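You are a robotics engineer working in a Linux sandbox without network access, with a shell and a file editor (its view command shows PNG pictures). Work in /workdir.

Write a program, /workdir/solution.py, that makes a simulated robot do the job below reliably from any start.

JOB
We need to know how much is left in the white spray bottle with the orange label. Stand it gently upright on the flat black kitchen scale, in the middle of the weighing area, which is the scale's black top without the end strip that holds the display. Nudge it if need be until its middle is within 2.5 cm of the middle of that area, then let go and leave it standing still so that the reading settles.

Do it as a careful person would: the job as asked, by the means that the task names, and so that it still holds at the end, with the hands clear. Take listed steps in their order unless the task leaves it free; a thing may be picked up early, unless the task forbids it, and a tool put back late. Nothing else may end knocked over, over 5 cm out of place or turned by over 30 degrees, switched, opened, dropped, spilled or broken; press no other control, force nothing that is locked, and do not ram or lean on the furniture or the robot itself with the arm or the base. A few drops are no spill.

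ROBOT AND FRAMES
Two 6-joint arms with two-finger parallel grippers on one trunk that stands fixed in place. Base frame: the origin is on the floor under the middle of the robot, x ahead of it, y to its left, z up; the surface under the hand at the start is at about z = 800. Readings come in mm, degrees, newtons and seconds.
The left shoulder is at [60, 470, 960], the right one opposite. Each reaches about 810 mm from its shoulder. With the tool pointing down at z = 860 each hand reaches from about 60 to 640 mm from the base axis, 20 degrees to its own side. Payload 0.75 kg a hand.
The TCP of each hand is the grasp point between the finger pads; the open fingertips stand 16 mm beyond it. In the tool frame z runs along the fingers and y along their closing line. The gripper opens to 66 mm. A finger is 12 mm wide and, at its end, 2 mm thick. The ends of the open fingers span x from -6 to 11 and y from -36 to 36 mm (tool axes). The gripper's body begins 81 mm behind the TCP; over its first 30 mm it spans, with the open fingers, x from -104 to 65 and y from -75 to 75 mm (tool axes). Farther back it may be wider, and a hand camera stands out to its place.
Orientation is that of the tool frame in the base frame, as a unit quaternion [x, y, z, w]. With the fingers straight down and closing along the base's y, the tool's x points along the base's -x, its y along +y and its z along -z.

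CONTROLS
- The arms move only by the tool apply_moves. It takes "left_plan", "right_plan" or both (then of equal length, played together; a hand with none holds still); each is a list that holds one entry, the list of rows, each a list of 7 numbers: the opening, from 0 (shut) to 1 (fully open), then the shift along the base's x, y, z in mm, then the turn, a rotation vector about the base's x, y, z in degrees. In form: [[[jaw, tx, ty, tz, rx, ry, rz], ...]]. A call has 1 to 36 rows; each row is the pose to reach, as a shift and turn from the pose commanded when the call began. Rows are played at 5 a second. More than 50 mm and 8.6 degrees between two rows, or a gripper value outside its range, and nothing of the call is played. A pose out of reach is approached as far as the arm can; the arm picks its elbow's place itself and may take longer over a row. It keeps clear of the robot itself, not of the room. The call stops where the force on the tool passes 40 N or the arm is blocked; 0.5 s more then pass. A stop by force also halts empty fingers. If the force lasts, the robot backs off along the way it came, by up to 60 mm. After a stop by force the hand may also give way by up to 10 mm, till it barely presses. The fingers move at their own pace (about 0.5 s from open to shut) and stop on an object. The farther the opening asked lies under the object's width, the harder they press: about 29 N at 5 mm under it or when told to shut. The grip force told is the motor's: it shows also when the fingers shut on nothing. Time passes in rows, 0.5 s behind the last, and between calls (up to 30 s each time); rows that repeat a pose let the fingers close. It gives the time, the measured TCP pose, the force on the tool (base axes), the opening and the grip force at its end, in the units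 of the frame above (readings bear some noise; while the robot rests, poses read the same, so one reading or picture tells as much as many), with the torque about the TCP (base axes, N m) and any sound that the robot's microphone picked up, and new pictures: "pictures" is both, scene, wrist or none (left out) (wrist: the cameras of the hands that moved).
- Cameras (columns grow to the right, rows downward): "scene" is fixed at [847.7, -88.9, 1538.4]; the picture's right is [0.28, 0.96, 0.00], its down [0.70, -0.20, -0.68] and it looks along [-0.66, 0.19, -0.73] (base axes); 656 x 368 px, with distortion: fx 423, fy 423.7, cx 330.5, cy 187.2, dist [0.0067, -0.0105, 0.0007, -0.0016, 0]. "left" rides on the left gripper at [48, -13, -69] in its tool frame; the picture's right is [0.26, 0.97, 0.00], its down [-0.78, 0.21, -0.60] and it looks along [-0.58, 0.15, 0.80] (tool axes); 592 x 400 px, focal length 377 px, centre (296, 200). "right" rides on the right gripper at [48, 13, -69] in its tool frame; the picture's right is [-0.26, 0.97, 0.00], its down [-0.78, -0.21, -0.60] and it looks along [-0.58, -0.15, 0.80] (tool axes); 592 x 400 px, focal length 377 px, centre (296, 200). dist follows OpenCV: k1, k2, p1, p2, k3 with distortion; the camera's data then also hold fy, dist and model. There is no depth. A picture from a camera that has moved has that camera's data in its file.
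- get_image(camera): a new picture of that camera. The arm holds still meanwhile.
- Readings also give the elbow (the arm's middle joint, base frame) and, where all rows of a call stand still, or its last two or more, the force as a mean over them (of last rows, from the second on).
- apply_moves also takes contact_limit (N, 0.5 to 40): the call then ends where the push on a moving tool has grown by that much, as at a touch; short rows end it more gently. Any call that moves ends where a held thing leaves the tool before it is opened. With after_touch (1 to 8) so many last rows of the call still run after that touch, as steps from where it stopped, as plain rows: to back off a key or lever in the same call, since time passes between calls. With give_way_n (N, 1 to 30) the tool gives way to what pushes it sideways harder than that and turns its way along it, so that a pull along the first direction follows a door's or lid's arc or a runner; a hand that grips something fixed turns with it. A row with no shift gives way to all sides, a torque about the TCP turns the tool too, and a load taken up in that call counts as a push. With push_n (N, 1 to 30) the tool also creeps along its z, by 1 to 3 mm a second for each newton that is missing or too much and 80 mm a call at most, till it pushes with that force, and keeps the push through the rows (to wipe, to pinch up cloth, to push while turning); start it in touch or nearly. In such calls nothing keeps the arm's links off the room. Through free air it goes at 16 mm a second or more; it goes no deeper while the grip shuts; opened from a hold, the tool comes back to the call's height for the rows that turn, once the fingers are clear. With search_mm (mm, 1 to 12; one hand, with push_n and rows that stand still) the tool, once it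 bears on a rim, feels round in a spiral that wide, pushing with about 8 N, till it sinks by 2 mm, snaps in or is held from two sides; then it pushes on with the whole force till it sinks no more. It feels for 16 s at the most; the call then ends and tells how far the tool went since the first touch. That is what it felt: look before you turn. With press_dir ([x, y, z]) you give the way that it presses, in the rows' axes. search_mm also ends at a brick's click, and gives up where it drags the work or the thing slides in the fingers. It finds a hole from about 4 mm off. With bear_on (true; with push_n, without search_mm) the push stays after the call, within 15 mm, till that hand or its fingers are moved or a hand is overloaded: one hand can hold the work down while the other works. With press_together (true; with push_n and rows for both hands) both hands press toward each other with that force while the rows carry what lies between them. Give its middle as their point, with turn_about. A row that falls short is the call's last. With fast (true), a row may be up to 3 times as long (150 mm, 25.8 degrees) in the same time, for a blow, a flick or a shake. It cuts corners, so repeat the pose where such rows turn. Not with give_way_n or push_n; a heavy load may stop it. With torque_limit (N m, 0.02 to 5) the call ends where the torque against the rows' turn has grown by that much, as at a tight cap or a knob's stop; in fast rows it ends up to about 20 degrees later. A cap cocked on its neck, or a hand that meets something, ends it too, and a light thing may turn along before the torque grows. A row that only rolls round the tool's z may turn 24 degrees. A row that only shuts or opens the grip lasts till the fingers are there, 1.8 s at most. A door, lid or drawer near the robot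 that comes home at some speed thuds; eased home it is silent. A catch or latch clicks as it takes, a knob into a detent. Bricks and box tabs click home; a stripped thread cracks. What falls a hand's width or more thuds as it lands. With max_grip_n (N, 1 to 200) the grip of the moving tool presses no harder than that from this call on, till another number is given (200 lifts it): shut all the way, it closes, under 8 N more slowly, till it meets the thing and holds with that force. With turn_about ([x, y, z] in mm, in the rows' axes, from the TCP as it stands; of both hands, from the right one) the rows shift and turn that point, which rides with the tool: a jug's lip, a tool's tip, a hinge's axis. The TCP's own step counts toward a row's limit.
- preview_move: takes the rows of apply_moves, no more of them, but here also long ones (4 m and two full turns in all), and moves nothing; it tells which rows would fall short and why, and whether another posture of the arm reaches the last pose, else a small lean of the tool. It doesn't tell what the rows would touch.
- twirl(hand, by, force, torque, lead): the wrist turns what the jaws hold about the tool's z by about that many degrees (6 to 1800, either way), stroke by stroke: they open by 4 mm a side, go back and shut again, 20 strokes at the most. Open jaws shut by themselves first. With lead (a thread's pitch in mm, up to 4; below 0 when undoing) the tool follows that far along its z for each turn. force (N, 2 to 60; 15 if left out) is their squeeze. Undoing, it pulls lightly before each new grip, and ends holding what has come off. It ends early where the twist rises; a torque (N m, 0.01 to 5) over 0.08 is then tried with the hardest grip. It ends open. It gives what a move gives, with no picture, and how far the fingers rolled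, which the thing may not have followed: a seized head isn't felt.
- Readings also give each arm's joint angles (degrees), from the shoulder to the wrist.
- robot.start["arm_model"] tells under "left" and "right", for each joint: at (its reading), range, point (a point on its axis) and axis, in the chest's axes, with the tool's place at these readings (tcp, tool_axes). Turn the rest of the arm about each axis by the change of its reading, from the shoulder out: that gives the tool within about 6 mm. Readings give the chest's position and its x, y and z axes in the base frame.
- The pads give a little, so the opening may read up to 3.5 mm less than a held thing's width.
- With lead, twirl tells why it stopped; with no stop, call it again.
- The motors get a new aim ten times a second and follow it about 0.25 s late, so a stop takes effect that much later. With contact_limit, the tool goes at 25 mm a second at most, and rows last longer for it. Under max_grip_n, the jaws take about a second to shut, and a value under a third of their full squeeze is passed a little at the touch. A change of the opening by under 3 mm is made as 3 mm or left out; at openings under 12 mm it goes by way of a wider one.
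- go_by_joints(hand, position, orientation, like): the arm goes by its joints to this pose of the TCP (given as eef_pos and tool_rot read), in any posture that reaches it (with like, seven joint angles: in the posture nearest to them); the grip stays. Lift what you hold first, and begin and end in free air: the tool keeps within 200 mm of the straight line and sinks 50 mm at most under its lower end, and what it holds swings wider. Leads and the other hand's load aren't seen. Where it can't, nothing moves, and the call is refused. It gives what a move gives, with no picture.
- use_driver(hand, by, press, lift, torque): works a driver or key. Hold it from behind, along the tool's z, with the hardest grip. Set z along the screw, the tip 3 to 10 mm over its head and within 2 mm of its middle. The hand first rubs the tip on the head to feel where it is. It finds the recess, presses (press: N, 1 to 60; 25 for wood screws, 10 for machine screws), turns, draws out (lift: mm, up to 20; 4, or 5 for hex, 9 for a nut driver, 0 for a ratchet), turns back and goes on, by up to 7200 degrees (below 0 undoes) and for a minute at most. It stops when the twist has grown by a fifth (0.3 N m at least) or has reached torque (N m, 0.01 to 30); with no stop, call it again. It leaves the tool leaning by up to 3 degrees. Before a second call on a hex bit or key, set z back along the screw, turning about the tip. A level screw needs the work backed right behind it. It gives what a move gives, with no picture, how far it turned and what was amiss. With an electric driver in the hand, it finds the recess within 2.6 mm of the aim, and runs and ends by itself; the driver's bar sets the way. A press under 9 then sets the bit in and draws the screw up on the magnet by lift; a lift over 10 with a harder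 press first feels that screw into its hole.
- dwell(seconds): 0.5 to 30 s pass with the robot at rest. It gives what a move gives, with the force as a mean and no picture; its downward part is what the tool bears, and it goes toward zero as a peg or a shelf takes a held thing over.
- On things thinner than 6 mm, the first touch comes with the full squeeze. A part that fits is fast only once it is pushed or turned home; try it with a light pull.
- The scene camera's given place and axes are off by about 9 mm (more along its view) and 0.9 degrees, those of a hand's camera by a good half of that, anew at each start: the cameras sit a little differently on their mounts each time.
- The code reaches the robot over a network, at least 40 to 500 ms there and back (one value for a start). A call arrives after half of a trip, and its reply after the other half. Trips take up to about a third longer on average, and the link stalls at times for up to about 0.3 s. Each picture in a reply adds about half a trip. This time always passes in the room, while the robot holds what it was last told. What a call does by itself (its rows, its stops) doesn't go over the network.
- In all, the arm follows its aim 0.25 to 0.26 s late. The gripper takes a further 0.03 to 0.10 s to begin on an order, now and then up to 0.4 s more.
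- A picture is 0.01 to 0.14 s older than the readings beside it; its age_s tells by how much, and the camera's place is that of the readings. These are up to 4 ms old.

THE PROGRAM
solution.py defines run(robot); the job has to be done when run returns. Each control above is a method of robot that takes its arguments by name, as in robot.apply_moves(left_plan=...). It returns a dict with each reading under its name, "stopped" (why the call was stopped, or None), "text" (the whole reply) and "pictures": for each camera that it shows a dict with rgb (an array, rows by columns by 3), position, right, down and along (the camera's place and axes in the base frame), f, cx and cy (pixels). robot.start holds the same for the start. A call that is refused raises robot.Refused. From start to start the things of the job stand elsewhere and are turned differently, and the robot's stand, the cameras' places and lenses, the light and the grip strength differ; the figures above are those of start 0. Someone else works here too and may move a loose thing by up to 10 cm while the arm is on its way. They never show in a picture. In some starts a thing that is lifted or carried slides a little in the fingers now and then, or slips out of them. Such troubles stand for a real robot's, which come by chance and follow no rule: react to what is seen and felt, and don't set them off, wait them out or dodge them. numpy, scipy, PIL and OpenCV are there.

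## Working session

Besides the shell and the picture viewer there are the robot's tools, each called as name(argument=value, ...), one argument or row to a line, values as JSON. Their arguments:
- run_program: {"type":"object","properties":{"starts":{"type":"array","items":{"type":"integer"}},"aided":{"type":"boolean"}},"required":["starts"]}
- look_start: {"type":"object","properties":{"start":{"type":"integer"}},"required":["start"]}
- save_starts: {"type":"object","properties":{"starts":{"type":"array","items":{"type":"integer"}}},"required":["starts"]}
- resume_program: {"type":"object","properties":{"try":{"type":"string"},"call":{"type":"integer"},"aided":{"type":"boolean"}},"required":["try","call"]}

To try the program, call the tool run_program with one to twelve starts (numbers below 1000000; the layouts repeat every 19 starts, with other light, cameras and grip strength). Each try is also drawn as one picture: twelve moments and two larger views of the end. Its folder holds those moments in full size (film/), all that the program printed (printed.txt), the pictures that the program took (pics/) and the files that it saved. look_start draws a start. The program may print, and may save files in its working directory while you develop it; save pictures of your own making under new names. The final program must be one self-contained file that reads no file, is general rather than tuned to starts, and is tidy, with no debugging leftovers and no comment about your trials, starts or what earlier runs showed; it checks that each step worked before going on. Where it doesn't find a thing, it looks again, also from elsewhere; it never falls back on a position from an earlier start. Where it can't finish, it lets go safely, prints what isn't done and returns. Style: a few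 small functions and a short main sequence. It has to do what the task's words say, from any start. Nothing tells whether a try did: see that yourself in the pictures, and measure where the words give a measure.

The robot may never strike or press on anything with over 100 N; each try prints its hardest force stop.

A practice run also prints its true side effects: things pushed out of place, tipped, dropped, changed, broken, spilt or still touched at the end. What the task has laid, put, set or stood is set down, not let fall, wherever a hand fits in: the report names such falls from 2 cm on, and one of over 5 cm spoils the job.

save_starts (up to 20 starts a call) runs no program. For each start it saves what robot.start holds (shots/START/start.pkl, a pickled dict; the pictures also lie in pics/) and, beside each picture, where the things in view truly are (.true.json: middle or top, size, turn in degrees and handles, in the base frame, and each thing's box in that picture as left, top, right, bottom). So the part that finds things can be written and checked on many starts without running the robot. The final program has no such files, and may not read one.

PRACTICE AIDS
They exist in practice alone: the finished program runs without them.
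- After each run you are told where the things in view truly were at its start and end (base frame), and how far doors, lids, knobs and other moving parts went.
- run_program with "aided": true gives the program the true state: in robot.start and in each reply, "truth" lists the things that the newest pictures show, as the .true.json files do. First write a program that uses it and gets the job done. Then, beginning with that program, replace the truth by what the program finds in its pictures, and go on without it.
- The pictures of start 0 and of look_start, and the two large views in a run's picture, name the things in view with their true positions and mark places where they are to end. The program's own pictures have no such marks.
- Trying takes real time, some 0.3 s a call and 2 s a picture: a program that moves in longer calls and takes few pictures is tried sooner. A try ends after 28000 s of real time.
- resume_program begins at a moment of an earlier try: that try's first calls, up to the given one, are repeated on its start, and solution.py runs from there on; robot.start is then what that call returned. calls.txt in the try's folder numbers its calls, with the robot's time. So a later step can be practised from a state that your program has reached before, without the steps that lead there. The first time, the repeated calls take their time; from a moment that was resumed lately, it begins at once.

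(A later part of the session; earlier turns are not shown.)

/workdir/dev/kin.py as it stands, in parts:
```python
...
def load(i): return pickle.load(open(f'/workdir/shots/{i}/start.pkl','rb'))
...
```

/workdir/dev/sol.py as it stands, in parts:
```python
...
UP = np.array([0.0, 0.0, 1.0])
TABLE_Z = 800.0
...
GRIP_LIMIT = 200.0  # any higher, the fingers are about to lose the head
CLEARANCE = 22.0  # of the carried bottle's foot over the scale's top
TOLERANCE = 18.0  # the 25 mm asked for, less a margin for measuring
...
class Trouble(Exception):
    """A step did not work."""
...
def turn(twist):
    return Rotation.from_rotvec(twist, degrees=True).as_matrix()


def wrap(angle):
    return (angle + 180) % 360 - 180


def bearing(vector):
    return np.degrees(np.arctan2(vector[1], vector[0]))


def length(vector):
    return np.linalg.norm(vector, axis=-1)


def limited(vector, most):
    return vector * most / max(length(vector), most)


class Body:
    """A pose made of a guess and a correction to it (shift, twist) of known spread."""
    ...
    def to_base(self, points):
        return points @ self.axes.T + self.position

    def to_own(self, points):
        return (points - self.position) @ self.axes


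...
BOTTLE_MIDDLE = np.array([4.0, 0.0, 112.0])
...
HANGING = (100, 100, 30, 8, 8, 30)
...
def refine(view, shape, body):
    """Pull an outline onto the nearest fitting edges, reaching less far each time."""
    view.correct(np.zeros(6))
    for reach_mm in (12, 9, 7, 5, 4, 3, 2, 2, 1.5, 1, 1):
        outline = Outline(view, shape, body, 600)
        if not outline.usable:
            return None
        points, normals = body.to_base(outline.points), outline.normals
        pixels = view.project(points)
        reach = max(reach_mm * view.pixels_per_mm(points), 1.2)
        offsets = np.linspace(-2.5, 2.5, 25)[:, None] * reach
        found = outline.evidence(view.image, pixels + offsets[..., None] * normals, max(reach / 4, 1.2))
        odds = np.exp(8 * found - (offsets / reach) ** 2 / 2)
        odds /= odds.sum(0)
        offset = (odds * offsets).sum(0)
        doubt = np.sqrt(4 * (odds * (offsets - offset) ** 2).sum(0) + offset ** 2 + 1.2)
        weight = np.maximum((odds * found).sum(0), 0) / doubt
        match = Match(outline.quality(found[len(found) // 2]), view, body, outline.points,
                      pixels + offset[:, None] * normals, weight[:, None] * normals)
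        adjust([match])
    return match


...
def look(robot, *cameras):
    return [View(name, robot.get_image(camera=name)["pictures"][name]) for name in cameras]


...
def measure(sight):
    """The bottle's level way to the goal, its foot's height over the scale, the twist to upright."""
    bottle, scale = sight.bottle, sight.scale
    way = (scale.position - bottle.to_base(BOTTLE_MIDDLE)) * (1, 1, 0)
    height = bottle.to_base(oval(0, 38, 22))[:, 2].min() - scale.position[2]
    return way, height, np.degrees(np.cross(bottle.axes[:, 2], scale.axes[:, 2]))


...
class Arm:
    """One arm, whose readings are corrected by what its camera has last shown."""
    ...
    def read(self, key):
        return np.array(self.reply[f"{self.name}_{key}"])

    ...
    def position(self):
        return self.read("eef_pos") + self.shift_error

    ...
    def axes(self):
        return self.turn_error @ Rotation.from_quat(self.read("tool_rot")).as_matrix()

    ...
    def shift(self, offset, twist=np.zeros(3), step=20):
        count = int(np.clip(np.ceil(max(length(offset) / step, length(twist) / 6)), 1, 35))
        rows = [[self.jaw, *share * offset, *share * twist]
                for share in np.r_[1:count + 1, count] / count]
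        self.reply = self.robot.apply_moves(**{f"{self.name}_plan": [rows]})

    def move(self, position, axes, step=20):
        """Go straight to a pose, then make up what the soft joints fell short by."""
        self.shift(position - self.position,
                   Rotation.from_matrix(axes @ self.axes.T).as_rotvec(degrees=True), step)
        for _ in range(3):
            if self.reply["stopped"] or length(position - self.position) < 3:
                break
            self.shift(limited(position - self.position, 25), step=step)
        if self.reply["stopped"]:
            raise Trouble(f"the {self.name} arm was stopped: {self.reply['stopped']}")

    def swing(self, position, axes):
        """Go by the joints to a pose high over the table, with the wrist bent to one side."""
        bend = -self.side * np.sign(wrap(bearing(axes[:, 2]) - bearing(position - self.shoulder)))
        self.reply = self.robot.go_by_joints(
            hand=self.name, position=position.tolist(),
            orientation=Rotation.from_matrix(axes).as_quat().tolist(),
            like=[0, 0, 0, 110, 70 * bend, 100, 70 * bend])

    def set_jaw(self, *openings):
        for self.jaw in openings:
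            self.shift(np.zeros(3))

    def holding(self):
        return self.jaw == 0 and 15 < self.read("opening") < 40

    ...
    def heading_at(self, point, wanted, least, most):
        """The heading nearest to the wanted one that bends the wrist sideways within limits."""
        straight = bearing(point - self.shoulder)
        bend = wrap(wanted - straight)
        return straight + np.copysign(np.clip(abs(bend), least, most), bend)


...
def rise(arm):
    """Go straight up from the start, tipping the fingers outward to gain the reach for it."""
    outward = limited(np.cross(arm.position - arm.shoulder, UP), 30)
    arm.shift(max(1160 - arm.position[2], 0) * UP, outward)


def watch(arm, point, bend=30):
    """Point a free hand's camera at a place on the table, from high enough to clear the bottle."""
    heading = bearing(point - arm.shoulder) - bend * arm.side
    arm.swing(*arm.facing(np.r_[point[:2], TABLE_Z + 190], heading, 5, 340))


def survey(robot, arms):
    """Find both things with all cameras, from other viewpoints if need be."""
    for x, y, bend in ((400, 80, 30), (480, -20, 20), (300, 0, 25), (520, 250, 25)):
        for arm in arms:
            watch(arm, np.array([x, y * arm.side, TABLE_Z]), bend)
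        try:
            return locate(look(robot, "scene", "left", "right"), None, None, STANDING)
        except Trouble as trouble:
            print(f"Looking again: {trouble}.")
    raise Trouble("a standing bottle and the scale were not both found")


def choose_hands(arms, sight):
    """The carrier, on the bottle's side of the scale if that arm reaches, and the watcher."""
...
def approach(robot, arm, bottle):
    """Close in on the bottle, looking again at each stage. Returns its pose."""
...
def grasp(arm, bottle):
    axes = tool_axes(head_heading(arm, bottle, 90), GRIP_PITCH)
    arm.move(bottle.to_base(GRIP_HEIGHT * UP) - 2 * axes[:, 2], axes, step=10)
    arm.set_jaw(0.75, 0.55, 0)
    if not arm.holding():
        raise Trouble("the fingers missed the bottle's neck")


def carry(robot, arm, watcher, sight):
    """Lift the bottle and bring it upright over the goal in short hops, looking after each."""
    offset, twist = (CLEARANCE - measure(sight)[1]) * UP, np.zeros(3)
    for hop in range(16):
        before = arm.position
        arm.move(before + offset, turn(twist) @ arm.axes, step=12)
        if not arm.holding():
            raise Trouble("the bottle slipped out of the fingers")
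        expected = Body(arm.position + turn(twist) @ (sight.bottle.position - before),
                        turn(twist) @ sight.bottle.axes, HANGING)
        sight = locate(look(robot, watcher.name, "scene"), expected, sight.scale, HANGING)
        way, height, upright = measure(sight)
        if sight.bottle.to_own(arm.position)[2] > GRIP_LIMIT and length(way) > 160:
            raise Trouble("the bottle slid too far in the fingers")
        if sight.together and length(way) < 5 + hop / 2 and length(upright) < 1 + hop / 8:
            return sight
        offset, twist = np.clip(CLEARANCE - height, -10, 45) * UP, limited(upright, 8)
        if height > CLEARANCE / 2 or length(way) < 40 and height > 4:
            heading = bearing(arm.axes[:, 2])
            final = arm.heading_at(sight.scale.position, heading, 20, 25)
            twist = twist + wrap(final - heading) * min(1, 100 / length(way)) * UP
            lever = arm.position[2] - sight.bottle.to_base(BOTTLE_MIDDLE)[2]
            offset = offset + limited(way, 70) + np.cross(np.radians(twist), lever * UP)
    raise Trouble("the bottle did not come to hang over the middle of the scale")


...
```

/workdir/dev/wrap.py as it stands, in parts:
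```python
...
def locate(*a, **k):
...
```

```bash
cd /workdir && python - <<'E'
s=open('dev/sol.py').read()
a=s.index("    def move(self, position, axes, step=20):"); b=s.index("    def swing(")
s=s[:a]+'''    def move(self, position, axes, step=20, within=5):
        """Go straight to a pose, then make up what the soft joints fell short by."""
        self.shift(position - self.position,
                   Rotation.from_matrix(axes @ self.axes.T).as_rotvec(degrees=True), step)
        for _ in range(2):
            if self.reply["stopped"] or length(position - self.position) < within:
                break
            self.shift(limited(position - self.position, 25), step=step)
        if self.reply["stopped"]:
            raise Trouble(f"the {self.name} arm was stopped: {self.reply['stopped']}")

'''+s[b:]
a=s.index("def carry(")
s=s[:a]+'''def hop(robot, arm, watcher, sight, offset, twist=np.zeros(3)):
    """Shift and twist the held bottle, then see where it has got to."""
    before = arm.position
    arm.move(before + offset, turn(twist) @ arm.axes, step=12, within=8)
    if not arm.holding():
        raise Trouble("the bottle slipped out of the fingers")
    expected = Body(arm.position + turn(twist) @ (sight.bottle.position - before),
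                    turn(twist) @ sight.bottle.axes, HANGING)
    return locate(look(robot, watcher.name, "scene"), expected, sight.scale, HANGING)


def carry(robot, arm, watcher, sight):
    """Lift the bottle and bring it upright over the goal in short hops, looking after each."""
    sight = hop(robot, arm, watcher, sight, (CLEARANCE - measure(sight)[1]) * UP)
    for _ in range(14):
        way, height, upright = measure(sight)
        if sight.together and length(way) < 8 and length(upright) < 2.5:
            return sight
        if sight.bottle.to_own(arm.position)[2] > GRIP_LIMIT and length(way) > 160:
            raise Trouble("the bottle slid too far in the fingers")
        offset = (np.clip(height, CLEARANCE, CLEARANCE + 10) - height) * UP
        twist = limited(upright, 8)
        if height > CLEARANCE / 2 or length(way) < 40 and height > 6:
            heading = bearing(arm.axes[:, 2])
            final = arm.heading_at(sight.scale.position, heading, 20, 25)
            twist = twist + wrap(final - heading) * min(1, 100 / length(way)) * UP
            lever = arm.position[2] - sight.bottle.to_base(BOTTLE_MIDDLE)[2]
            offset = offset + limited(way, 70) + np.cross(np.radians(twist), lever * UP)
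        sight = hop(robot, arm, watcher, sight, offset, twist)
    raise Trouble("the bottle did not come to hang over the middle of the scale")


def lower(arm, free_height=0):
    """Go down gently till the bottle stands: the hand stops following and is pushed back."""
    arm.shift(-max(free_height - 6, 1) * UP, step=4)
    stalls = 0
    for _ in range(30):
        before = arm.position[2]
        arm.shift(-4 * UP, step=2)
        stalls = stalls + 1 if before - arm.position[2] < 1.2 and arm.read("force")[2] > 2 else 0
        if stalls == 2 or not arm.holding():
            return
    raise Trouble("nothing took the bottle's weight")


def withdraw(arm):
    """Open slowly, back straight out from the neck, and rise."""
    if arm.jaw < 1:
        arm.set_jaw(min(arm.read("opening") / 66 + 0.1, 1), 1)
    back = -arm.axes[:, 2]
    arm.shift(100 * back + 40 * UP, step=12)
    arm.shift(50 * back + max(TABLE_Z + 380 - arm.position[2], 0) * UP, -20 * arm.axes[:, 1])


def place(robot, carrier, watcher, sight):
    """Move the bottle onto the scale. Whatever happens, it is set down and let go."""
    watch(watcher, sight.scale.position)
    height = 0
    try:
        bottle = approach(robot, carrier, sight.bottle)
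        grasp(carrier, bottle)
        height = measure(carry(robot, carrier, watcher, sight._replace(bottle=bottle)))[1]
    finally:
        if carrier.holding():
            lower(carrier, height)
        withdraw(carrier)


def in_place(sight):
    way, height, upright = measure(sight)
    return sight.together and length(way) < TOLERANCE and abs(height) < 12 and length(upright) < 6


def run(robot):
    arms = Arm(robot, "left"), Arm(robot, "right")
    for arm in arms:
        rise(arm)
    sight = survey(robot, arms)
    for _ in range(5):
        if not sight or in_place(sight):
            break
        try:
            place(robot, *choose_hands(arms, sight), sight)
        except (Trouble, robot.Refused) as trouble:
            print(f"Setback: {trouble}.")
        sight = survey(robot, arms)
    if sight and in_place(sight):
        robot.dwell(seconds=2)
        print(f"Done: the bottle stands {length(measure(sight)[0]):.0f} mm from the middle.")
    else:
        print("Not done: the bottle is not seen standing in the middle of the scale.")
'''
s=s.replace('''    raise Trouble("a standing bottle and the scale were not both found")
''','''    return None
''')
open('dev/sol.py','w').write(s)
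E
cat dev/sol.py dev/wrap.py > solution.py
cat > dev/rep.py <<'E'
import sys,pickle,glob,numpy as np
for d in sorted(glob.glob(f'/workdir/runs/{sys.argv[1]}_*'),key=lambda s:int(s.split('start')[1])):
    C=pickle.load(open(d+'/calls.pkl','rb'));L=pickle.load(open(d+'/log.pkl','rb'))[1:]
    o=[];last=None;fm=0;gh=[];fz=[];op=[];rel=None;wd=None
    for (k,tag,kw,n),(_,_,T) in zip(C,L):
        if k not in('apply_moves','go_by_joints'): continue
        h=kw.get('hand') or ('right' if 'right_plan' in kw else 'left')
        fm=max(fm,np.linalg.norm(n[h+'_force']))
        if n['stopped']: o.append(f'STOP {tag} {n["time_s"]}')
        if tag=='carry': op.append(round(n[h+'_opening']))
        if not T: continue
        b=T['alcohol spray bottle'];s=T['kitchen scale']
        cur=np.r_[b['centre'][:2],b['yaw'],s['centre'][:2],s['yaw']]
        if last is not None:
            dd=cur-last
            if tag in('carry','lower'): dd[:3]=0
            if abs(dd).max()>4: o.append(f'[MOVED {tag} {n["time_s"]}: {dd.astype(int)}]')
        last=cur
        if tag=='carry': gh.append(round(n[h+'_eef_pos'][2]-b['foot_top_z'][0]));fz.append(int(b['foot_top_z'][0]-800))
        if tag=='lower': rel=(int(b['foot_top_z'][0]),b['tilt'],n[h+'_force'][2])
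    e=''
    if T:
        hs=np.radians(s['yaw']+90);e=np.array(b['centre'][:2])-s['centre'][:2]-18*np.array([np.cos(hs),np.sin(hs)]);e=f'END {e.round()} t{b["tilt"]}'
    print(d.split('start')[1],f'Fmax {fm:.0f} open',sorted(set(op)),'grip',gh[:1],gh and max(gh),'foot',str(fz).replace(',',''),'rel',rel,*o,e)
E
```

```text
(no output)
```

run_program(
  starts=[1,2,17,11,14,15,16,18,19,22,23,25],
  aided=true,
)

```text
start 1: the program ran to its end; ended at 71 s after 50 calls; force stops 0; side effects: none; picture: runs/009_start1/film.png
truly, at the start (base frame, mm): alcohol spray bottle middle [426.0, 182.0, 912.0], turned -90.0 degrees; kitchen scale pan top [480.0, -50.0, 818.0], turned -90.0 degrees; alcohol spray bottle trigger middle [426.0, 213.0, 980.0], turned to -0.0 degrees (shut 0.0, open 20.0); kitchen scale tare button middle [376.0, -105.0, 819.0], slid to -0.0 (shut 0.0, open 2.0); kitchen scale middle [462.0, -50.0, 809.0], turned -90.0 degrees; dial middle [432.0, -270.0, 848.0], turned to 0.0 degrees (shut 0.0, open 355.0); kitchen timer middle [432.0, -270.0, 817.0], turned -90.0 degrees
truly, at the end (base frame, mm): alcohol spray bottle middle [480.0, -47.0, 930.0], turned -79.0 degrees; kitchen scale pan top [480.0, -50.0, 818.0], turned -90.0 degrees; dial middle [432.0, -270.0, 848.0], turned to 0.0 degrees (shut 0.0, open 355.0); alcohol spray bottle trigger middle [474.0, -17.0, 998.0], turned to -0.0 degrees (shut 0.0, open 20.0); kitchen timer middle [432.0, -270.0, 817.0], turned -90.0 degrees; egg middle [640.0, 407.0, 834.0], turned -167.0 degrees; kitchen scale tare button middle [376.0, -105.0, 819.0], slid to -0.0 (shut 0.0, open 2.0)
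truly, parts that move: alcohol spray bottle trigger turns from 0 (shut) to 20 (open) degrees: -0 at the start, -0 to -0 on the way, -0 at the end; kitchen scale tare button slides from 0 (shut) to 2 (open) mm: -0 at the start, -0 to -0 on the way, -0 at the end; dial turns from 0 (shut) to 355 (open) degrees: 0 at the start, 0 to 0 on the way, 0 at the end
Done: the bottle stands 2 mm from the middle.

start 2: the program ran to its end; ended at 88 s after 54 calls; force stops 0; side effects: none; picture: runs/009_start2/film.png
truly, at the start (base frame, mm): alcohol spray bottle middle [358.0, 243.0, 912.0], turned -90.0 degrees; kitchen scale pan top [492.0, -50.0, 818.0], turned -90.0 degrees; alcohol spray bottle trigger middle [358.0, 274.0, 980.0], turned to -0.0 degrees (shut 0.0, open 20.0); kitchen scale tare button middle [388.0, -105.0, 819.0], slid to -0.0 (shut 0.0, open 2.0); kitchen scale middle [474.0, -50.0, 809.0], turned -90.0 degrees; dial middle [444.0, -270.0, 848.0], turned to 0.0 degrees (shut 0.0, open 355.0); kitchen timer middle [444.0, -270.0, 817.0], turned -90.0 degrees; egg middle [653.0, 407.0, 834.0], turned -167.0 degrees
truly, at the end (base frame, mm): alcohol spray bottle middle [492.0, -48.0, 930.0], turned -74.0 degrees; kitchen scale pan top [492.0, -50.0, 818.0], turned -90.0 degrees; dial middle [444.0, -270.0, 848.0], turned to 0.0 degrees (shut 0.0, open 355.0); alcohol spray bottle trigger middle [484.0, -19.0, 998.0], turned to -0.0 degrees (shut 0.0, open 20.0); kitchen timer middle [444.0, -270.0, 817.0], turned -90.0 degrees; kitchen scale tare button middle [388.0, -105.0, 819.0], slid to -0.0 (shut 0.0, open 2.0); egg middle [653.0, 407.0, 834.0], turned -167.0 degrees
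truly, parts that move: alcohol spray bottle trigger turns from 0 (shut) to 20 (open) degrees: -0 at the start, -0 to -0 on the way, -0 at the end; kitchen scale tare button slides from 0 (shut) to 2 (open) mm: -0 at the start, -0 to -0 on the way, -0 at the end; dial turns from 0 (shut) to 355 (open) degrees: 0 at the start, 0 to 0 on the way, 0 at the end
Done: the bottle stands 3 mm from the middle.

start 17: the program ran to its end; ended at 86 s after 50 calls; force stops 0; side effects: none; picture: runs/009_start17/film.png
truly, at the start (base frame, mm): alcohol spray bottle middle [321.0, -19.0, 912.0], turned -90.0 degrees; kitchen scale pan top [388.0, -199.0, 818.0], turned -90.0 degrees; alcohol spray bottle trigger middle [321.0, 12.0, 980.0], turned to -0.0 degrees (shut 0.0, open 20.0); dial middle [340.0, -419.0, 848.0], turned to 0.0 degrees (shut 0.0, open 355.0); kitchen scale middle [370.0, -199.0, 809.0], turned -90.0 degrees; kitchen scale tare button middle [284.0, -254.0, 819.0], slid to -0.0 (shut 0.0, open 2.0); kitchen timer middle [340.0, -419.0, 817.0], turned -90.0 degrees; egg middle [549.0, 258.0, 834.0], turned -167.0 degrees
truly, at the end (base frame, mm): alcohol spray bottle middle [389.0, -200.0, 930.0], turned -90.0 degrees; kitchen scale pan top [388.0, -199.0, 818.0], turned -90.0 degrees; alcohol spray bottle trigger middle [389.0, -169.0, 998.0], turned to -0.0 degrees (shut 0.0, open 20.0); dial middle [340.0, -419.0, 848.0], turned to 0.0 degrees (shut 0.0, open 355.0); egg middle [549.0, 258.0, 834.0], turned -167.0 degrees; kitchen timer middle [340.0, -419.0, 817.0], turned -90.0 degrees; kitchen scale tare button middle [284.0, -254.0, 819.0], slid to -0.0 (shut 0.0, open 2.0); kitchen scale middle [370.0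, -199.0, 809.0], turned -90.0 degrees; small brown mushroom middle [605.0, 411.0, 820.0], turned 42.0 degrees; mushroom punnet middle [600.0, 436.0, 825.0], turned -90.0 degrees; small brown mushroom middle [578.0, 499.0, 820.0], turned 109.0 degrees; white mushroom middle [642.0, 406.0, 818.0], turned -132.0 degrees
truly, parts that move: alcohol spray bottle trigger turns from 0 (shut) to 20 (open) degrees: -0 at the start, -0 to -0 on the way, -0 at the end; dial turns from 0 (shut) to 355 (open) degrees: 0 at the start, 0 to 0 on the way, 0 at the end; kitchen scale tare button slides from 0 (shut) to 2 (open) mm: -0 at the start, -0 to -0 on the way, -0 at the end
Done: the bottle stands 6 mm from the middle.

start 11: the program ran to its end; ended at 75 s after 48 calls; force stops 0; side effects: none; picture: runs/009_start11/film.png
truly, at the start (base frame, mm): alcohol spray bottle middle [385.0, 116.0, 912.0], turned -90.0 degrees; kitchen scale pan top [388.0, -89.0, 818.0], turned -90.0 degrees; alcohol spray bottle trigger middle [385.0, 147.0, 980.0], turned to -0.0 degrees (shut 0.0, open 20.0); kitchen scale tare button middle [284.0, -144.0, 819.0], slid to -0.0 (shut 0.0, open 2.0); kitchen scale middle [370.0, -89.0, 809.0], turned -90.0 degrees; dial middle [340.0, -309.0, 848.0], turned to 0.0 degrees (shut 0.0, open 355.0); kitchen timer middle [340.0, -309.0, 817.0], turned -90.0 degrees; egg middle [549.0, 369.0, 834.0], turned -167.0 degrees; large foam sheet middle [699.0, 59.0, 807.0], turned -90.0 degrees
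truly, at the end (base frame, mm): alcohol spray bottle middle [389.0, -86.0, 930.0], turned -78.0 degrees; kitchen scale pan top [388.0, -89.0, 818.0], turned -90.0 degrees; alcohol spray bottle trigger middle [383.0, -56.0, 998.0], turned to -0.0 degrees (shut 0.0, open 20.0); dial middle [340.0, -309.0, 848.0], turned to 0.0 degrees (shut 0.0, open 355.0); kitchen timer middle [340.0, -309.0, 817.0], turned -90.0 degrees; egg middle [549.0, 369.0, 834.0], turned -167.0 degrees; kitchen scale tare button middle [284.0, -144.0, 819.0], slid to -0.0 (shut 0.0, open 2.0)
truly, parts that move: alcohol spray bottle trigger turns from 0 (shut) to 20 (open) degrees: -0 at the start, -0 to -0 on the way, -0 at the end; kitchen scale tare button slides from 0 (shut) to 2 (open) mm: -0 at the start, -0 to -0 on the way, -0 at the end; dial turns from 0 (shut) to 355 (open) degrees: 0 at the start, 0 to 0 on the way, 0 at the end
Done: the bottle stands 3 mm from the middle.

start 14: the program ran to its end; ended at 77 s after 52 calls; force stops 0; side effects: none; picture: runs/009_start14/film.png
truly, at the start (base frame, mm): alcohol spray bottle middle [369.0, 253.0, 912.0], turned -90.0 degrees; kitchen scale pan top [357.0, -50.0, 818.0], turned -90.0 degrees; alcohol spray bottle trigger middle [369.0, 284.0, 980.0], turned to -0.0 degrees (shut 0.0, open 20.0); kitchen scale middle [339.0, -50.0, 809.0], turned -90.0 degrees; kitchen scale tare button middle [253.0, -105.0, 819.0], slid to -0.0 (shut 0.0, open 2.0); dial middle [309.0, -270.0, 848.0], turned to 0.0 degrees (shut 0.0, open 355.0); egg middle [518.0, 407.0, 834.0], turned -167.0 degrees; kitchen timer middle [309.0, -270.0, 817.0], turned -90.0 degrees; small brown mushroom middle [544.0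, 524.0, 821.0], turned -50.0 degrees; small brown mushroom middle [574.0, 560.0, 820.0], turned 42.0 degrees; mushroom punnet middle [569.0, 585.0, 825.0], turned -90.0 degrees; white mushroom middle [611.0, 555.0, 818.0], turned -132.0 degrees
truly, at the end (base frame, mm): alcohol spray bottle middle [355.0, -45.0, 930.0], turned -87.0 degrees; kitchen scale pan top [357.0, -50.0, 818.0], turned -90.0 degrees; dial middle [309.0, -270.0, 848.0], turned to 0.0 degrees (shut 0.0, open 355.0); egg middle [518.0, 407.0, 834.0], turned -167.0 degrees; alcohol spray bottle trigger middle [353.0, -14.0, 998.0], turned to -0.0 degrees (shut 0.0, open 20.0); kitchen timer middle [309.0, -270.0, 817.0], turned -90.0 degrees; small brown mushroom middle [544.0, 524.0, 821.0], turned -50.0 degrees
truly, parts that move: alcohol spray bottle trigger turns from 0 (shut) to 20 (open) degrees: -0 at the start, -0 to -0 on the way, -0 at the end; kitchen scale tare button slides from 0 (shut) to 2 (open) mm: -0 at the start, -0 to -0 on the way, -0 at the end; dial turns from 0 (shut) to 355 (open) degrees: 0 at the start, 0 to 0 on the way, 0 at the end
Done: the bottle stands 3 mm from the middle.

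start 15: the program ran to its end; ended at 73 s after 54 calls; force stops 0; side effects: none; picture: runs/009_start15/film.png
truly, at the start (base frame, mm): alcohol spray bottle middle [353.0, 250.0, 912.0], turned -90.0 degrees; kitchen scale pan top [325.0, -100.0, 818.0], turned -90.0 degrees; alcohol spray bottle trigger middle [353.0, 281.0, 980.0], turned to -0.0 degrees (shut 0.0, open 20.0); kitchen scale middle [307.0, -100.0, 809.0], turned -90.0 degrees; egg middle [486.0, 357.0, 834.0], turned -167.0 degrees; kitchen scale tare button middle [221.0, -155.0, 819.0], slid to -0.0 (shut 0.0, open 2.0); small brown mushroom middle [512.0, 474.0, 821.0], turned -50.0 degrees; dial middle [277.0, -320.0, 848.0], turned to 0.0 degrees (shut 0.0, open 355.0); kitchen timer middle [277.0, -320.0, 817.0], turned -90.0 degrees; small brown mushroom middle [542.0, 510.0, 820.0], turned 42.0 degrees; white mushroom middle [579.0, 505.0, 818.0], turned -132.0 degrees; mushroom punnet middle [537.0, 535.0, 825.0], turned -90.0 degrees; white mushroom middle [557.0, 570.0, 819.0], turned 10.0 degrees; large foam sheet middle [636.0, 47.0, 807.0], turned -90.0 degrees; small brown mushroom middle [515.0, 598.0, 820.0], turned 109.0 degrees; brown mushroom middle [662.0, 53.0, 833.0], turned -90.0 degrees
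truly, at the end (base frame, mm): alcohol spray bottle middle [327.0, -95.0, 930.0], turned -90.0 degrees; alcohol spray bottle trigger middle [326.0, -64.0, 998.0], turned to -0.0 degrees (shut 0.0, open 20.0); egg middle [486.0, 357.0, 834.0], turned -167.0 degrees; dial middle [277.0, -320.0, 848.0], turned to 0.0 degrees (shut 0.0, open 355.0); kitchen timer middle [277.0, -320.0, 817.0], turned -90.0 degrees; small brown mushroom middle [512.0, 474.0, 821.0], turned -50.0 degrees; small brown mushroom middle [542.0, 510.0, 820.0], turned 42.0 degrees; white mushroom middle [579.0, 505.0, 818.0], turned -132.0 degrees
truly, parts that move: alcohol spray bottle trigger turns from 0 (shut) to 20 (open) degrees: -0 at the start, -0 to -0 on the way, -0 at the end; kitchen scale tare button slides from 0 (shut) to 2 (open) mm: -0 at the start, -0 to -0 on the way, -0 at the end; dial turns from 0 (shut) to 355 (open) degrees: 0 at the start, 0 to 0 on the way, 0 at the end
Done: the bottle stands 1 mm from the middle.

start 16: the program ran to its end; ended at 89 s after 48 calls; force stops 0; side effects: none; picture: runs/009_start16/film.png
truly, at the start (base frame, mm): alcohol spray bottle middle [420.0, 85.0, 912.0], turned -90.0 degrees; kitchen scale pan top [509.0, -100.0, 818.0], turned -90.0 degrees; alcohol spray bottle trigger middle [420.0, 116.0, 980.0], turned to -0.0 degrees (shut 0.0, open 20.0); kitchen scale tare button middle [405.0, -155.0, 819.0], slid to -0.0 (shut 0.0, open 2.0); dial middle [461.0, -320.0, 848.0], turned to 0.0 degrees (shut 0.0, open 355.0); kitchen scale middle [491.0, -100.0, 809.0], turned -90.0 degrees; kitchen timer middle [461.0, -320.0, 817.0], turned -90.0 degrees
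truly, at the end (base frame, mm): alcohol spray bottle middle [509.0, -100.0, 930.0], turned -75.0 degrees; kitchen scale pan top [509.0, -100.0, 818.0], turned -90.0 degrees; alcohol spray bottle trigger middle [501.0, -70.0, 998.0], turned to -0.0 degrees (shut 0.0, open 20.0); dial middle [461.0, -320.0, 848.0], turned to 0.0 degrees (shut 0.0, open 355.0); kitchen timer middle [461.0, -320.0, 817.0], turned -90.0 degrees; kitchen scale tare button middle [405.0, -155.0, 819.0], slid to -0.0 (shut 0.0, open 2.0); egg middle [670.0, 357.0, 834.0], turned -167.0 degrees
truly, parts that move: alcohol spray bottle trigger turns from 0 (shut) to 20 (open) degrees: -0 at the start, -0 to -0 on the way, -0 at the end; kitchen scale tare button slides from 0 (shut) to 2 (open) mm: -0 at the start, -0 to -0 on the way, -0 at the end; dial turns from 0 (shut) to 355 (open) degrees: 0 at the start, 0 to 0 on the way, 0 at the end
Done: the bottle stands 5 mm from the middle.

start 18: the program ran to its end; ended at 83 s after 53 calls; force stops 0; side effects: none; picture: runs/009_start18/film.png
truly, at the start (base frame, mm): alcohol spray bottle middle [344.0, 281.0, 912.0], turned -90.0 degrees; kitchen scale pan top [388.0, -44.0, 818.0], turned -90.0 degrees; alcohol spray bottle trigger middle [344.0, 312.0, 980.0], turned to -0.0 degrees (shut 0.0, open 20.0); kitchen scale tare button middle [284.0, -99.0, 819.0], slid to -0.0 (shut 0.0, open 2.0); kitchen scale middle [370.0, -44.0, 809.0], turned -90.0 degrees; dial middle [340.0, -264.0, 848.0], turned to 0.0 degrees (shut 0.0, open 355.0); kitchen timer middle [340.0, -264.0, 817.0], turned -90.0 degrees; egg middle [549.0, 413.0, 834.0], turned -167.0 degrees
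truly, at the end (base frame, mm): alcohol spray bottle middle [389.0, -43.0, 930.0], turned -81.0 degrees; kitchen scale pan top [388.0, -44.0, 818.0], turned -90.0 degrees; dial middle [340.0, -264.0, 848.0], turned to 0.0 degrees (shut 0.0, open 355.0); alcohol spray bottle trigger middle [384.0, -12.0, 998.0], turned to -0.0 degrees (shut 0.0, open 20.0); kitchen timer middle [340.0, -264.0, 817.0], turned -90.0 degrees; egg middle [549.0, 413.0, 834.0], turned -167.0 degrees
truly, parts that move: alcohol spray bottle trigger turns from 0 (shut) to 20 (open) degrees: -0 at the start, -0 to -0 on the way, -0 at the end; kitchen scale tare button slides from 0 (shut) to 2 (open) mm: -0 at the start, -0 to -0 on the way, -0 at the end; dial turns from 0 (shut) to 355 (open) degrees: 0 at the start, 0 to 0 on the way, 0 at the end
Done: the bottle stands 3 mm from the middle.

start 19: the program ran to its end; ended at 88 s after 54 calls; force stops 0; side effects: none; picture: runs/009_start19/film.png
truly, at the start (base frame, mm): alcohol spray bottle middle [330.0, 220.0, 912.0], turned -90.0 degrees; kitchen scale pan top [422.0, -100.0, 818.0], turned -90.0 degrees; alcohol spray bottle trigger middle [330.0, 251.0, 980.0], turned to -0.0 degrees (shut 0.0, open 20.0); kitchen scale tare button middle [318.0, -155.0, 819.0], slid to -0.0 (shut 0.0, open 2.0); kitchen scale middle [404.0, -100.0, 809.0], turned -90.0 degrees; dial middle [374.0, -320.0, 848.0], turned to 0.0 degrees (shut 0.0, open 355.0); kitchen timer middle [374.0, -320.0, 817.0], turned -90.0 degrees
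truly, at the end (base frame, mm): alcohol spray bottle middle [423.0, -101.0, 930.0], turned -80.0 degrees; kitchen scale pan top [422.0, -100.0, 818.0], turned -90.0 degrees; alcohol spray bottle trigger middle [418.0, -71.0, 998.0], turned to -0.0 degrees (shut 0.0, open 20.0); dial middle [374.0, -320.0, 848.0], turned to 0.0 degrees (shut 0.0, open 355.0); kitchen timer middle [374.0, -320.0, 817.0], turned -90.0 degrees; egg middle [582.0, 357.0, 834.0], turned -167.0 degrees; kitchen scale tare button middle [318.0, -155.0, 819.0], slid to -0.0 (shut 0.0, open 2.0)
truly, parts that move: alcohol spray bottle trigger turns from 0 (shut) to 20 (open) degrees: -0 at the start, -0 to -0 on the way, -0 at the end; kitchen scale tare button slides from 0 (shut) to 2 (open) mm: -0 at the start, -0 to -0 on the way, -0 at the end; dial turns from 0 (shut) to 355 (open) degrees: 0 at the start, 0 to 0 on the way, 0 at the end
Done: the bottle stands 4 mm from the middle.

start 22: the program ran to its end; ended at 173 s after 112 calls; force stops 0; side effects: none; picture: runs/009_start22/film.png
truly, at the start (base frame, mm): alcohol spray bottle middle [364.0, 275.0, 912.0], turned -90.0 degrees; kitchen scale pan top [334.0, -50.0, 818.0], turned -90.0 degrees; alcohol spray bottle trigger middle [364.0, 306.0, 980.0], turned to -0.0 degrees (shut 0.0, open 20.0); kitchen scale middle [316.0, -50.0, 809.0], turned -90.0 degrees; kitchen scale tare button middle [230.0, -105.0, 819.0], slid to -0.0 (shut 0.0, open 2.0); egg middle [495.0, 407.0, 834.0], turned -167.0 degrees; dial middle [286.0, -270.0, 848.0], turned to 0.0 degrees (shut 0.0, open 355.0); kitchen timer middle [286.0, -270.0, 817.0], turned -90.0 degrees; small brown mushroom middle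 [521.0, 524.0, 821.0], turned -50.0 degrees; small brown mushroom middle [551.0, 560.0, 820.0], turned 42.0 degrees; mushroom punnet middle [546.0, 585.0, 825.0], turned -90.0 degrees; white mushroom middle [588.0, 555.0, 818.0], turned -132.0 degrees; small brown mushroom middle [524.0, 648.0, 820.0], turned 109.0 degrees; large foam sheet middle [645.0, 97.0, 807.0], turned -90.0 degrees; brown mushroom middle [671.0, 103.0, 833.0], turned -90.0 degrees; egg cup middle [440.0, 720.0, 831.0], turned -90.0 degrees
truly, at the end (base frame, mm): alcohol spray bottle middle [333.0, -49.0, 930.0], turned -86.0 degrees; kitchen scale pan top [334.0, -50.0, 818.0], turned -90.0 degrees; dial middle [286.0, -270.0, 848.0], turned to 0.0 degrees (shut 0.0, open 355.0); alcohol spray bottle trigger middle [331.0, -18.0, 998.0], turned to -0.0 degrees (shut 0.0, open 20.0); egg middle [495.0, 407.0, 834.0], turned -167.0 degrees; kitchen timer middle [286.0, -270.0, 817.0], turned -90.0 degrees; small brown mushroom middle [521.0, 524.0, 821.0], turned -50.0 degrees
truly, parts that move: alcohol spray bottle trigger turns from 0 (shut) to 20 (open) degrees: -0 at the start, -0 to -0 on the way, -0 at the end; kitchen scale tare button slides from 0 (shut) to 2 (open) mm: -0 at the start, -0 to -0 on the way, -0 at the end; dial turns from 0 (shut) to 355 (open) degrees: 0 at the start, 0 to 0 on the way, 0 at the end
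Setback: the bottle did not come to hang over the middle of the scale.
Done: the bottle stands 5 mm from the middle.

start 23: the program ran to its end; ended at 72 s after 49 calls; force stops 0; side effects: none; picture: runs/009_start23/film.png
truly, at the start (base frame, mm): alcohol spray bottle middle [294.0, 16.0, 912.0], turned -90.0 degrees; kitchen scale pan top [431.0, -150.0, 818.0], turned -90.0 degrees; alcohol spray bottle trigger middle [294.0, 47.0, 980.0], turned to -0.0 degrees (shut 0.0, open 20.0); kitchen scale tare button middle [327.0, -205.0, 819.0], slid to -0.0 (shut 0.0, open 2.0); kitchen scale middle [413.0, -150.0, 809.0], turned -90.0 degrees; dial middle [383.0, -370.0, 848.0], turned to 0.0 degrees (shut 0.0, open 355.0); kitchen timer middle [383.0, -370.0, 817.0], turned -90.0 degrees
truly, at the end (base frame, mm): alcohol spray bottle middle [435.0, -145.0, 930.0], turned -85.0 degrees; kitchen scale pan top [431.0, -150.0, 818.0], turned -90.0 degrees; alcohol spray bottle trigger middle [432.0, -115.0, 998.0], turned to -0.0 degrees (shut 0.0, open 20.0); dial middle [383.0, -370.0, 848.0], turned to 0.0 degrees (shut 0.0, open 355.0); kitchen timer middle [383.0, -370.0, 817.0], turned -90.0 degrees; egg middle [591.0, 307.0, 834.0], turned -167.0 degrees; kitchen scale tare button middle [327.0, -205.0, 819.0], slid to -0.0 (shut 0.0, open 2.0); kitchen scale middle [413.0, -150.0, 809.0], turned -90.0 degrees
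truly, parts that move: alcohol spray bottle trigger turns from 0 (shut) to 20 (open) degrees: -0 at the start, -0 to -0 on the way, -0 at the end; kitchen scale tare button slides from 0 (shut) to 2 (open) mm: -0 at the start, -0 to -0 on the way, -0 at the end; dial turns from 0 (shut) to 355 (open) degrees: 0 at the start, 0 to 0 on the way, 0 at the end
Done: the bottle stands 3 mm from the middle.

start 25: the program ran to its end; ended at 93 s after 51 calls; force stops 0; side effects: none; picture: runs/009_start25/film.png
truly, at the start (base frame, mm): alcohol spray bottle middle [258.0, 73.0, 912.0], turned -90.0 degrees; kitchen scale pan top [388.0, -116.0, 818.0], turned -90.0 degrees; alcohol spray bottle trigger middle [258.0, 104.0, 980.0], turned to -0.0 degrees (shut 0.0, open 20.0); kitchen scale tare button middle [284.0, -171.0, 819.0], slid to -0.0 (shut 0.0, open 2.0); kitchen scale middle [370.0, -116.0, 809.0], turned -90.0 degrees; dial middle [340.0, -336.0, 848.0], turned to 0.0 degrees (shut 0.0, open 355.0); kitchen timer middle [340.0, -336.0, 817.0], turned -90.0 degrees
truly, at the end (base frame, mm): alcohol spray bottle middle [388.0, -116.0, 930.0], turned -87.0 degrees; kitchen scale pan top [388.0, -116.0, 818.0], turned -90.0 degrees; alcohol spray bottle trigger middle [387.0, -85.0, 998.0], turned to -0.0 degrees (shut 0.0, open 20.0); dial middle [340.0, -336.0, 848.0], turned to 0.0 degrees (shut 0.0, open 355.0); egg middle [549.0, 341.0, 834.0], turned -167.0 degrees; kitchen timer middle [340.0, -336.0, 817.0], turned -90.0 degrees; kitchen scale tare button middle [284.0, -171.0, 819.0], slid to -0.0 (shut 0.0, open 2.0)
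truly, parts that move: alcohol spray bottle trigger turns from 0 (shut) to 20 (open) degrees: -0 at the start, -0 to -0 on the way, -0 at the end; kitchen scale tare button slides from 0 (shut) to 2 (open) mm: -0 at the start, -0 to -0 on the way, -0 at the end; dial turns from 0 (shut) to 355 (open) degrees: 0 at the start, 0 to 0 on the way, 0 at the end
Done: the bottle stands 5 mm from the middle.
```

```bash
cd /workdir && python dev/rep.py 009
```

```text
1 Fmax 23 open [24] grip [152] 156 foot [8 27 47 31 30 29 36] rel (817, 1, 4.3) END [0. 3.] t0
2 Fmax 24 open [27] grip [147] 147 foot [19 35 46 37 34 31 33 34] rel (818, 0, 4.5) END [0. 2.] t0
11 Fmax 20 open [28] grip [126] 130 foot [31 54 53 41 35 32] rel (817, 1, 4.2) END [1. 3.] t0
14 Fmax 25 open [24] grip [156] 156 foot [13 28 41 33 32 31 29 30] rel (817, 2, 5.3) END [-2.  5.] t0
15 Fmax 23 open [26, 27] grip [151] 154 foot [19 35 41 31 33 31 29 32] rel (817, 2, 6.5) END [2. 5.] t0
16 Fmax 27 open [23] grip [157] 159 foot [3 27 48 31 29 31] rel (817, 2, 3.8) [MOVED withdraw 66.5: [ 3 -5  0  0  0  0]] END [0. 0.] t0
17 Fmax 28 open [24] grip [150] 151 foot [5 30 39 58 40 36 34] rel (817, 2, 4.0) END [ 1. -1.] t0
18 Fmax 23 open [30] grip [132] 134 foot [38 56 48 40 37 35 33 35] rel (817, 1, 5.4) END [1. 1.] t0
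19 Fmax 24 open [29] grip [129] 131 foot [37 53 52 44 42 38 34 36] rel (817, 2, 4.9) END [ 1. -1.] t0
22 Fmax 28 open [26] grip [131] 134 foot [34 50 51 40 34 33 31 27 23 27 38 50 49 33 17 31 41 55 51 36 21 28 42 54 52 40 31 30 42 52 49 45 37 39 45] rel (817, 1, 6.6) END [-1.  1.] t0
23 Fmax 28 open [26] grip [144] 145 foot [13 36 54 37 33 30] rel (818, 0, 5.3) END [4. 5.] t0
25 Fmax 24 open [23] grip [159] 160 foot [7 26 45 39 37 33 36] rel (817, 1, 5.3) END [0. 0.] t0
```

```bash
cd /workdir && grep -E "carry|near|lower" runs/009_start22/long.txt | cut -c1-170 | sed -n 14,64p
```

```text
   near scale 0:0.67 1:0.72 [342.5 -85.4 814.2] -0.0
   SEEN carry [-21.3 -248.2] 33.2 [-1.0 -1.5] True ERR [4.8 1.8] 11.2 -0.2
carry l 54.4 [340.4 123.3 963.1] F [-10.3 9.2 -0.6] o 26.5 [29 15 0 130 112 66 34]  B [351 137 948] -88.0 2 834.0
   near bottle 0:0.62 [330.9 145.7 834.6] 93.7
   near scale 0:0.67 1:0.72 [342.5 -84.7 813.5] -0.0
   SEEN carry [-13.3 -181.5] 25.4 [0.1 -1.1] True ERR [3.8 1.5] 9.4 -0.9
carry l 58.4 [335.1 54.3 960.8] F [-10.4 10.3 0.7] o 26.5 [40 19 0 122 122 58 32]  B [347 67 946] -87.0 1 833.0
   near bottle 0:0.64 [329.9 77.0 830.0] 94.0
   near scale 0:0.67 1:0.63 [333.7 -26.0 813.1] 1.8
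   SEEN carry [-9.8 -112.0] 20.8 [-0.2 0.0] True ERR [3.4 1.0] 5.8 -0.8
carry l 62.4 [329.6 -16.4 958.5] F [-9.1 12.0 -0.3] o 26.5 [49 25 0 112 129 50 31]  B [341 -3 945] -86.0 1 831.0
   near bottle 0:0.65 [324.1 -3.2 828.8] 95.8
   near scale 0:0.63 1:0.62 [334.7 -25.9 812.6] 1.7
   SEEN carry [-6.2 -28.0] 20.8 [-5.4 -0.6] True ERR [1.1 14.0] 7.8 4.5
carry l 65.7 [325.4 -42.3 957.9] F [-8.7 12.4 1.5] o 26.5 [52 30 0 108 136 54 27]  B [338 -31 944] -86.0 5 827.0
   near bottle 0:0.67 [323.9 -29.3 829.9] 95.1
   near scale 0:0.63 1:0.58 [334.1 -26.6 811.9] 1.9
   SEEN carry [-2.8 -11.9] 14.5 [4.4 0.8] True ERR [1.5 3.1] 5.5 -0.5
carry l 68.8 [322.9 -56.5 949.3] F [-4.5 7.3 -10.0] o 26.5 [53 30 0 106 133 46 32]  B [334 -43 936] -86.0 2 823.0
carry l 70.3 [322.4 -56.6 954.4] F [-0.8 1.4 -16.3] o 26.5 [53 29 0 105 132 45 34]  B [333 -43 941] -86.0 3 827.0
carry l 71.7 [322.2 -56.8 965.7] F [-1.4 1.3 -16.3] o 26.5 [53 27 0 105 130 44 36]  B [333 -43 952] -86.0 3 838.0
   near bottle 0:0.65 [315.9 -43.4 837.5] 95.3
   near scale 0:0.63 1:0.58 [335.5 -26.5 811.6] 1.7
   SEEN carry [1.4 12.8] 28.3 [-6.2 -2.6] True ERR [0.7 14.8] 7.3 3.7
carry l 74.8 [323.8 -46.5 981.8] F [7.3 -11.2 -7.7] o 26.5 [52 27 0 108 136 52 28]  B [337 -35 967] -86.0 6 850.0
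carry l 76.3 [323.4 -41.6 982.3] F [2.0 -3.7 2.2] o 26.5 [52 27 0 109 137 54 25]  B [337 -31 968] -86.0 8 849.0
carry l 77.8 [323.0 -41.0 966.1] F [1.8 -3.4 1.7] o 26.5 [52 29 0 109 138 56 23]  B [337 -30 952] -86.0 8 833.0
   near bottle 0:0.69 [325.4 -30.2 839.2] 94.6
   near scale 0:0.63 1:0.56 [334.6 -26.7 811.4] 1.9
   SEEN carry [-1.3 -14.1] 19.1 [7.1 3.5] True ERR [2.0 1.9] 5.1 -0.1
carry l 81.0 [323.5 -53.5 945.1] F [-3.7 6.2 -12.2] o 26.5 [53 30 0 106 132 45 34]  B [334 -40 932] -86.0 3 817.0
carry l 82.8 [323.3 -59.7 959.3] F [0.5 1.9 -16.3] o 26.5 [53 28 0 104 129 42 37]  B [333 -46 946] -86.0 4 831.0
carry l 84.2 [322.4 -59.4 969.3] F [1.6 -1.2 -16.1] o 26.5 [53 27 0 104 128 42 39]  B [332 -46 956] -86.0 4 841.0
   near bottle 0:0.66 [316.3 -45.9 839.2] 94.8
   near scale 0:0.63 1:0.58 [334.7 -26.6 811.3] 1.9
   SEEN carry [2.5 14.8] 30.4 [-7.0 -3.4] True ERR [0.8 14.8] 7.4 3.8
carry l 87.2 [324.2 -46.1 986.5] F [6.8 -10.3 -6.2] o 26.5 [52 27 0 108 136 52 28]  B [337 -35 972] -86.0 7 855.0
carry l 88.8 [323.1 -42.1 984.2] F [1.4 -4.0 2.0] o 26.5 [52 27 0 109 137 54 26]  B [337 -31 970] -86.0 8 851.0
carry l 90.2 [323.7 -41.7 968.9] F [1.0 -3.1 1.5] o 26.5 [52 29 0 109 138 56 24]  B [338 -31 954] -86.0 8 836.0
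   near bottle 0:0.69 [323.7 -31.2 842.0] 94.9
   near scale 0:0.62 1:0.56 [335.2 -26.6 811.3] 1.8
   SEEN carry [-1.5 -13.9] 21.2 [7.1 3.0] True ERR [2.8 1.1] 4.2 -0.3
carry l 93.4 [324.4 -53.8 949.2] F [-4.5 8.3 -9.0] o 26.5 [53 29 0 106 131 45 34]  B [335 -41 936] -86.0 3 821.0
carry l 94.9 [323.7 -61.2 957.2] F [-0.1 1.9 -16.1] o 26.5 [53 28 0 104 129 42 37]  B [334 -48 944] -86.0 4 828.0
carry l 96.5 [322.4 -60.8 970.6] F [-1.2 0.2 -16.3] o 26.5 [53 27 0 104 127 42 39]  B [332 -47 957] -87.0 4 842.0
   near bottle 0:0.66 [316.8 -47.2 840.6] 94.4
   near scale 0:0.63 1:0.59 [334.9 -26.8 811.3] 1.9
   SEEN carry [2.5 15.7] 31.0 [-7.2 -3.2] True ERR [0.7 14.7] 6.0 3.8
carry l 99.5 [326.0 -45.5 985.7] F [7.6 -11.5 -8.4] o 26.5 [52 27 0 108 135 52 28]  B [339 -34 971] -86.0 6 854.0
carry l 101.2 [323.5 -41.3 984.9] F [3.5 -5.3 -0.5] o 26.5 [52 27 0 109 136 54 26]  B [337 -30 970] -86.0 8 852.0
carry l 102.6 [324.3 -41.4 972.8] F [-0.3 0.5 2.0] o 26.5 [52 28 0 109 137 55 25]  B [338 -30 958] -86.0 8 840.0
```

```bash
cd /workdir && for d in runs/009_*; do echo -n "${d#*start}: "; grep "SEEN" $d/long.txt | sed 's/.*ERR//' | awk '{printf "%s,%s,%.0f,%.0f | ", $1,$2,$3,$4}' | cut -c1-230; echo; done
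```

```text
1: [0.1,-1.8],5,1 | [-4.7,3.1],12,0 | [-2.2,1.9],9,-0 | [-0.1,2.1],7,1 | [-0.7,1.9],3,-1 | [0.0,2.6],2,-1 | [-0.2,0.6],2,0 | 

11: [1.6,-0.6],5,1 | [2.2,2.3],7,1 | [0.8,2.3],7,1 | [0.2,3.0],6,-1 | [0.0,3.3],5,-1 | [0.6,2.2],3,1 | 

14: [1.0,2.5],10,2 | [0.2,3.5],13,2 | [-0.0,2.6],11,-0 | [-0.4,4.0],10,-0 | [0.1,3.7],8,0 | [1.4,4.2],9,-1 | [-1.7,3.8],5,-1 | [1.4,0.4],-0,1 | 

15: [1.9,-0.5],7,1 | [2.9,4.9],10,1 | [2.0,4.2],9,3 | [1.8,3.1],8,-1 | [0.6,3.0],8,-3 | [0.6,2.9],5,-2 | [0.2,3.0],4,-1 | [2.0,1.6],0,2 | 

16: [-0.8,-4.8],3,0 | [-2.0,2.7],9,1 | [-1.7,0.7],8,-1 | [-2.6,1.6],6,-1 | [-2.2,1.7],4,-2 | [-1.7,0.4],2,1 | 

17: [-2.7,-3.7],4,1 | [-3.3,-2.2],6,0 | [-4.0,-0.4],7,-1 | [-4.8,-0.7],3,-1 | [-1.3,3.3],3,1 | [-3.2,-0.0],1,1 | 

18: [2.4,-2.9],7,1 | [1.8,-0.2],8,0 | [1.6,-0.7],7,1 | [1.7,0.0],7,-2 | [1.2,0.1],4,-1 | [0.4,0.7],4,-0 | [0.1,1.9],3,-0 | [0.7,-0.2],0,1 | 

19: [-3.9,9.8],12,2 | [5.3,-4.0],6,-1 | [5.7,-4.1],3,1 | [4.8,-3.1],2,-0 | [3.9,-3.1],1,-1 | [2.3,-0.7],2,-0 | [1.9,-0.6],0,-1 | [1.3,-1.5],-2,1 | 

2: [3.0,-9.5],4,1 | [9.4,4.1],10,1 | [-4.3,-1.0],9,1 | [3.2,-0.3],5,0 | [-1.1,-1.6],4,0 | [-0.3,-0.2],3,-0 | [1.2,1.0],2,-0 | [-1.0,0.6],2,0 | 

22: [4.7,-6.3],10,0 | [5.4,-10.1],12,-2 | [4.8,1.8],11,-0 | [3.8,1.5],9,-1 | [3.4,1.0],6,-1 | [1.1,14.0],8,4 | [1.5,3.1],6,-0 | [0.7,14.8],7,4 | [2.0,1.9],5,-0 | [0.8,14.8],7,4 | [2.8,1.1],4,-0 | [0.7,14.7],6,4 | [2.9,2.1],3,-1 | [1.0

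23: [1.8,-3.4],3,1 | [2.4,-2.5],4,-0 | [1.5,-1.6],3,0 | [3.5,4.3],4,0 | [1.3,2.0],3,-0 | [1.4,1.2],2,1 | 

25: [-1.1,-4.0],4,0 | [-1.1,-2.6],5,0 | [-0.6,-2.0],4,0 | [1.1,-1.1],2,-1 | [-0.5,1.2],2,1 | [-1.4,2.5],4,-0 | [1.0,0.9],1,1 | 
```

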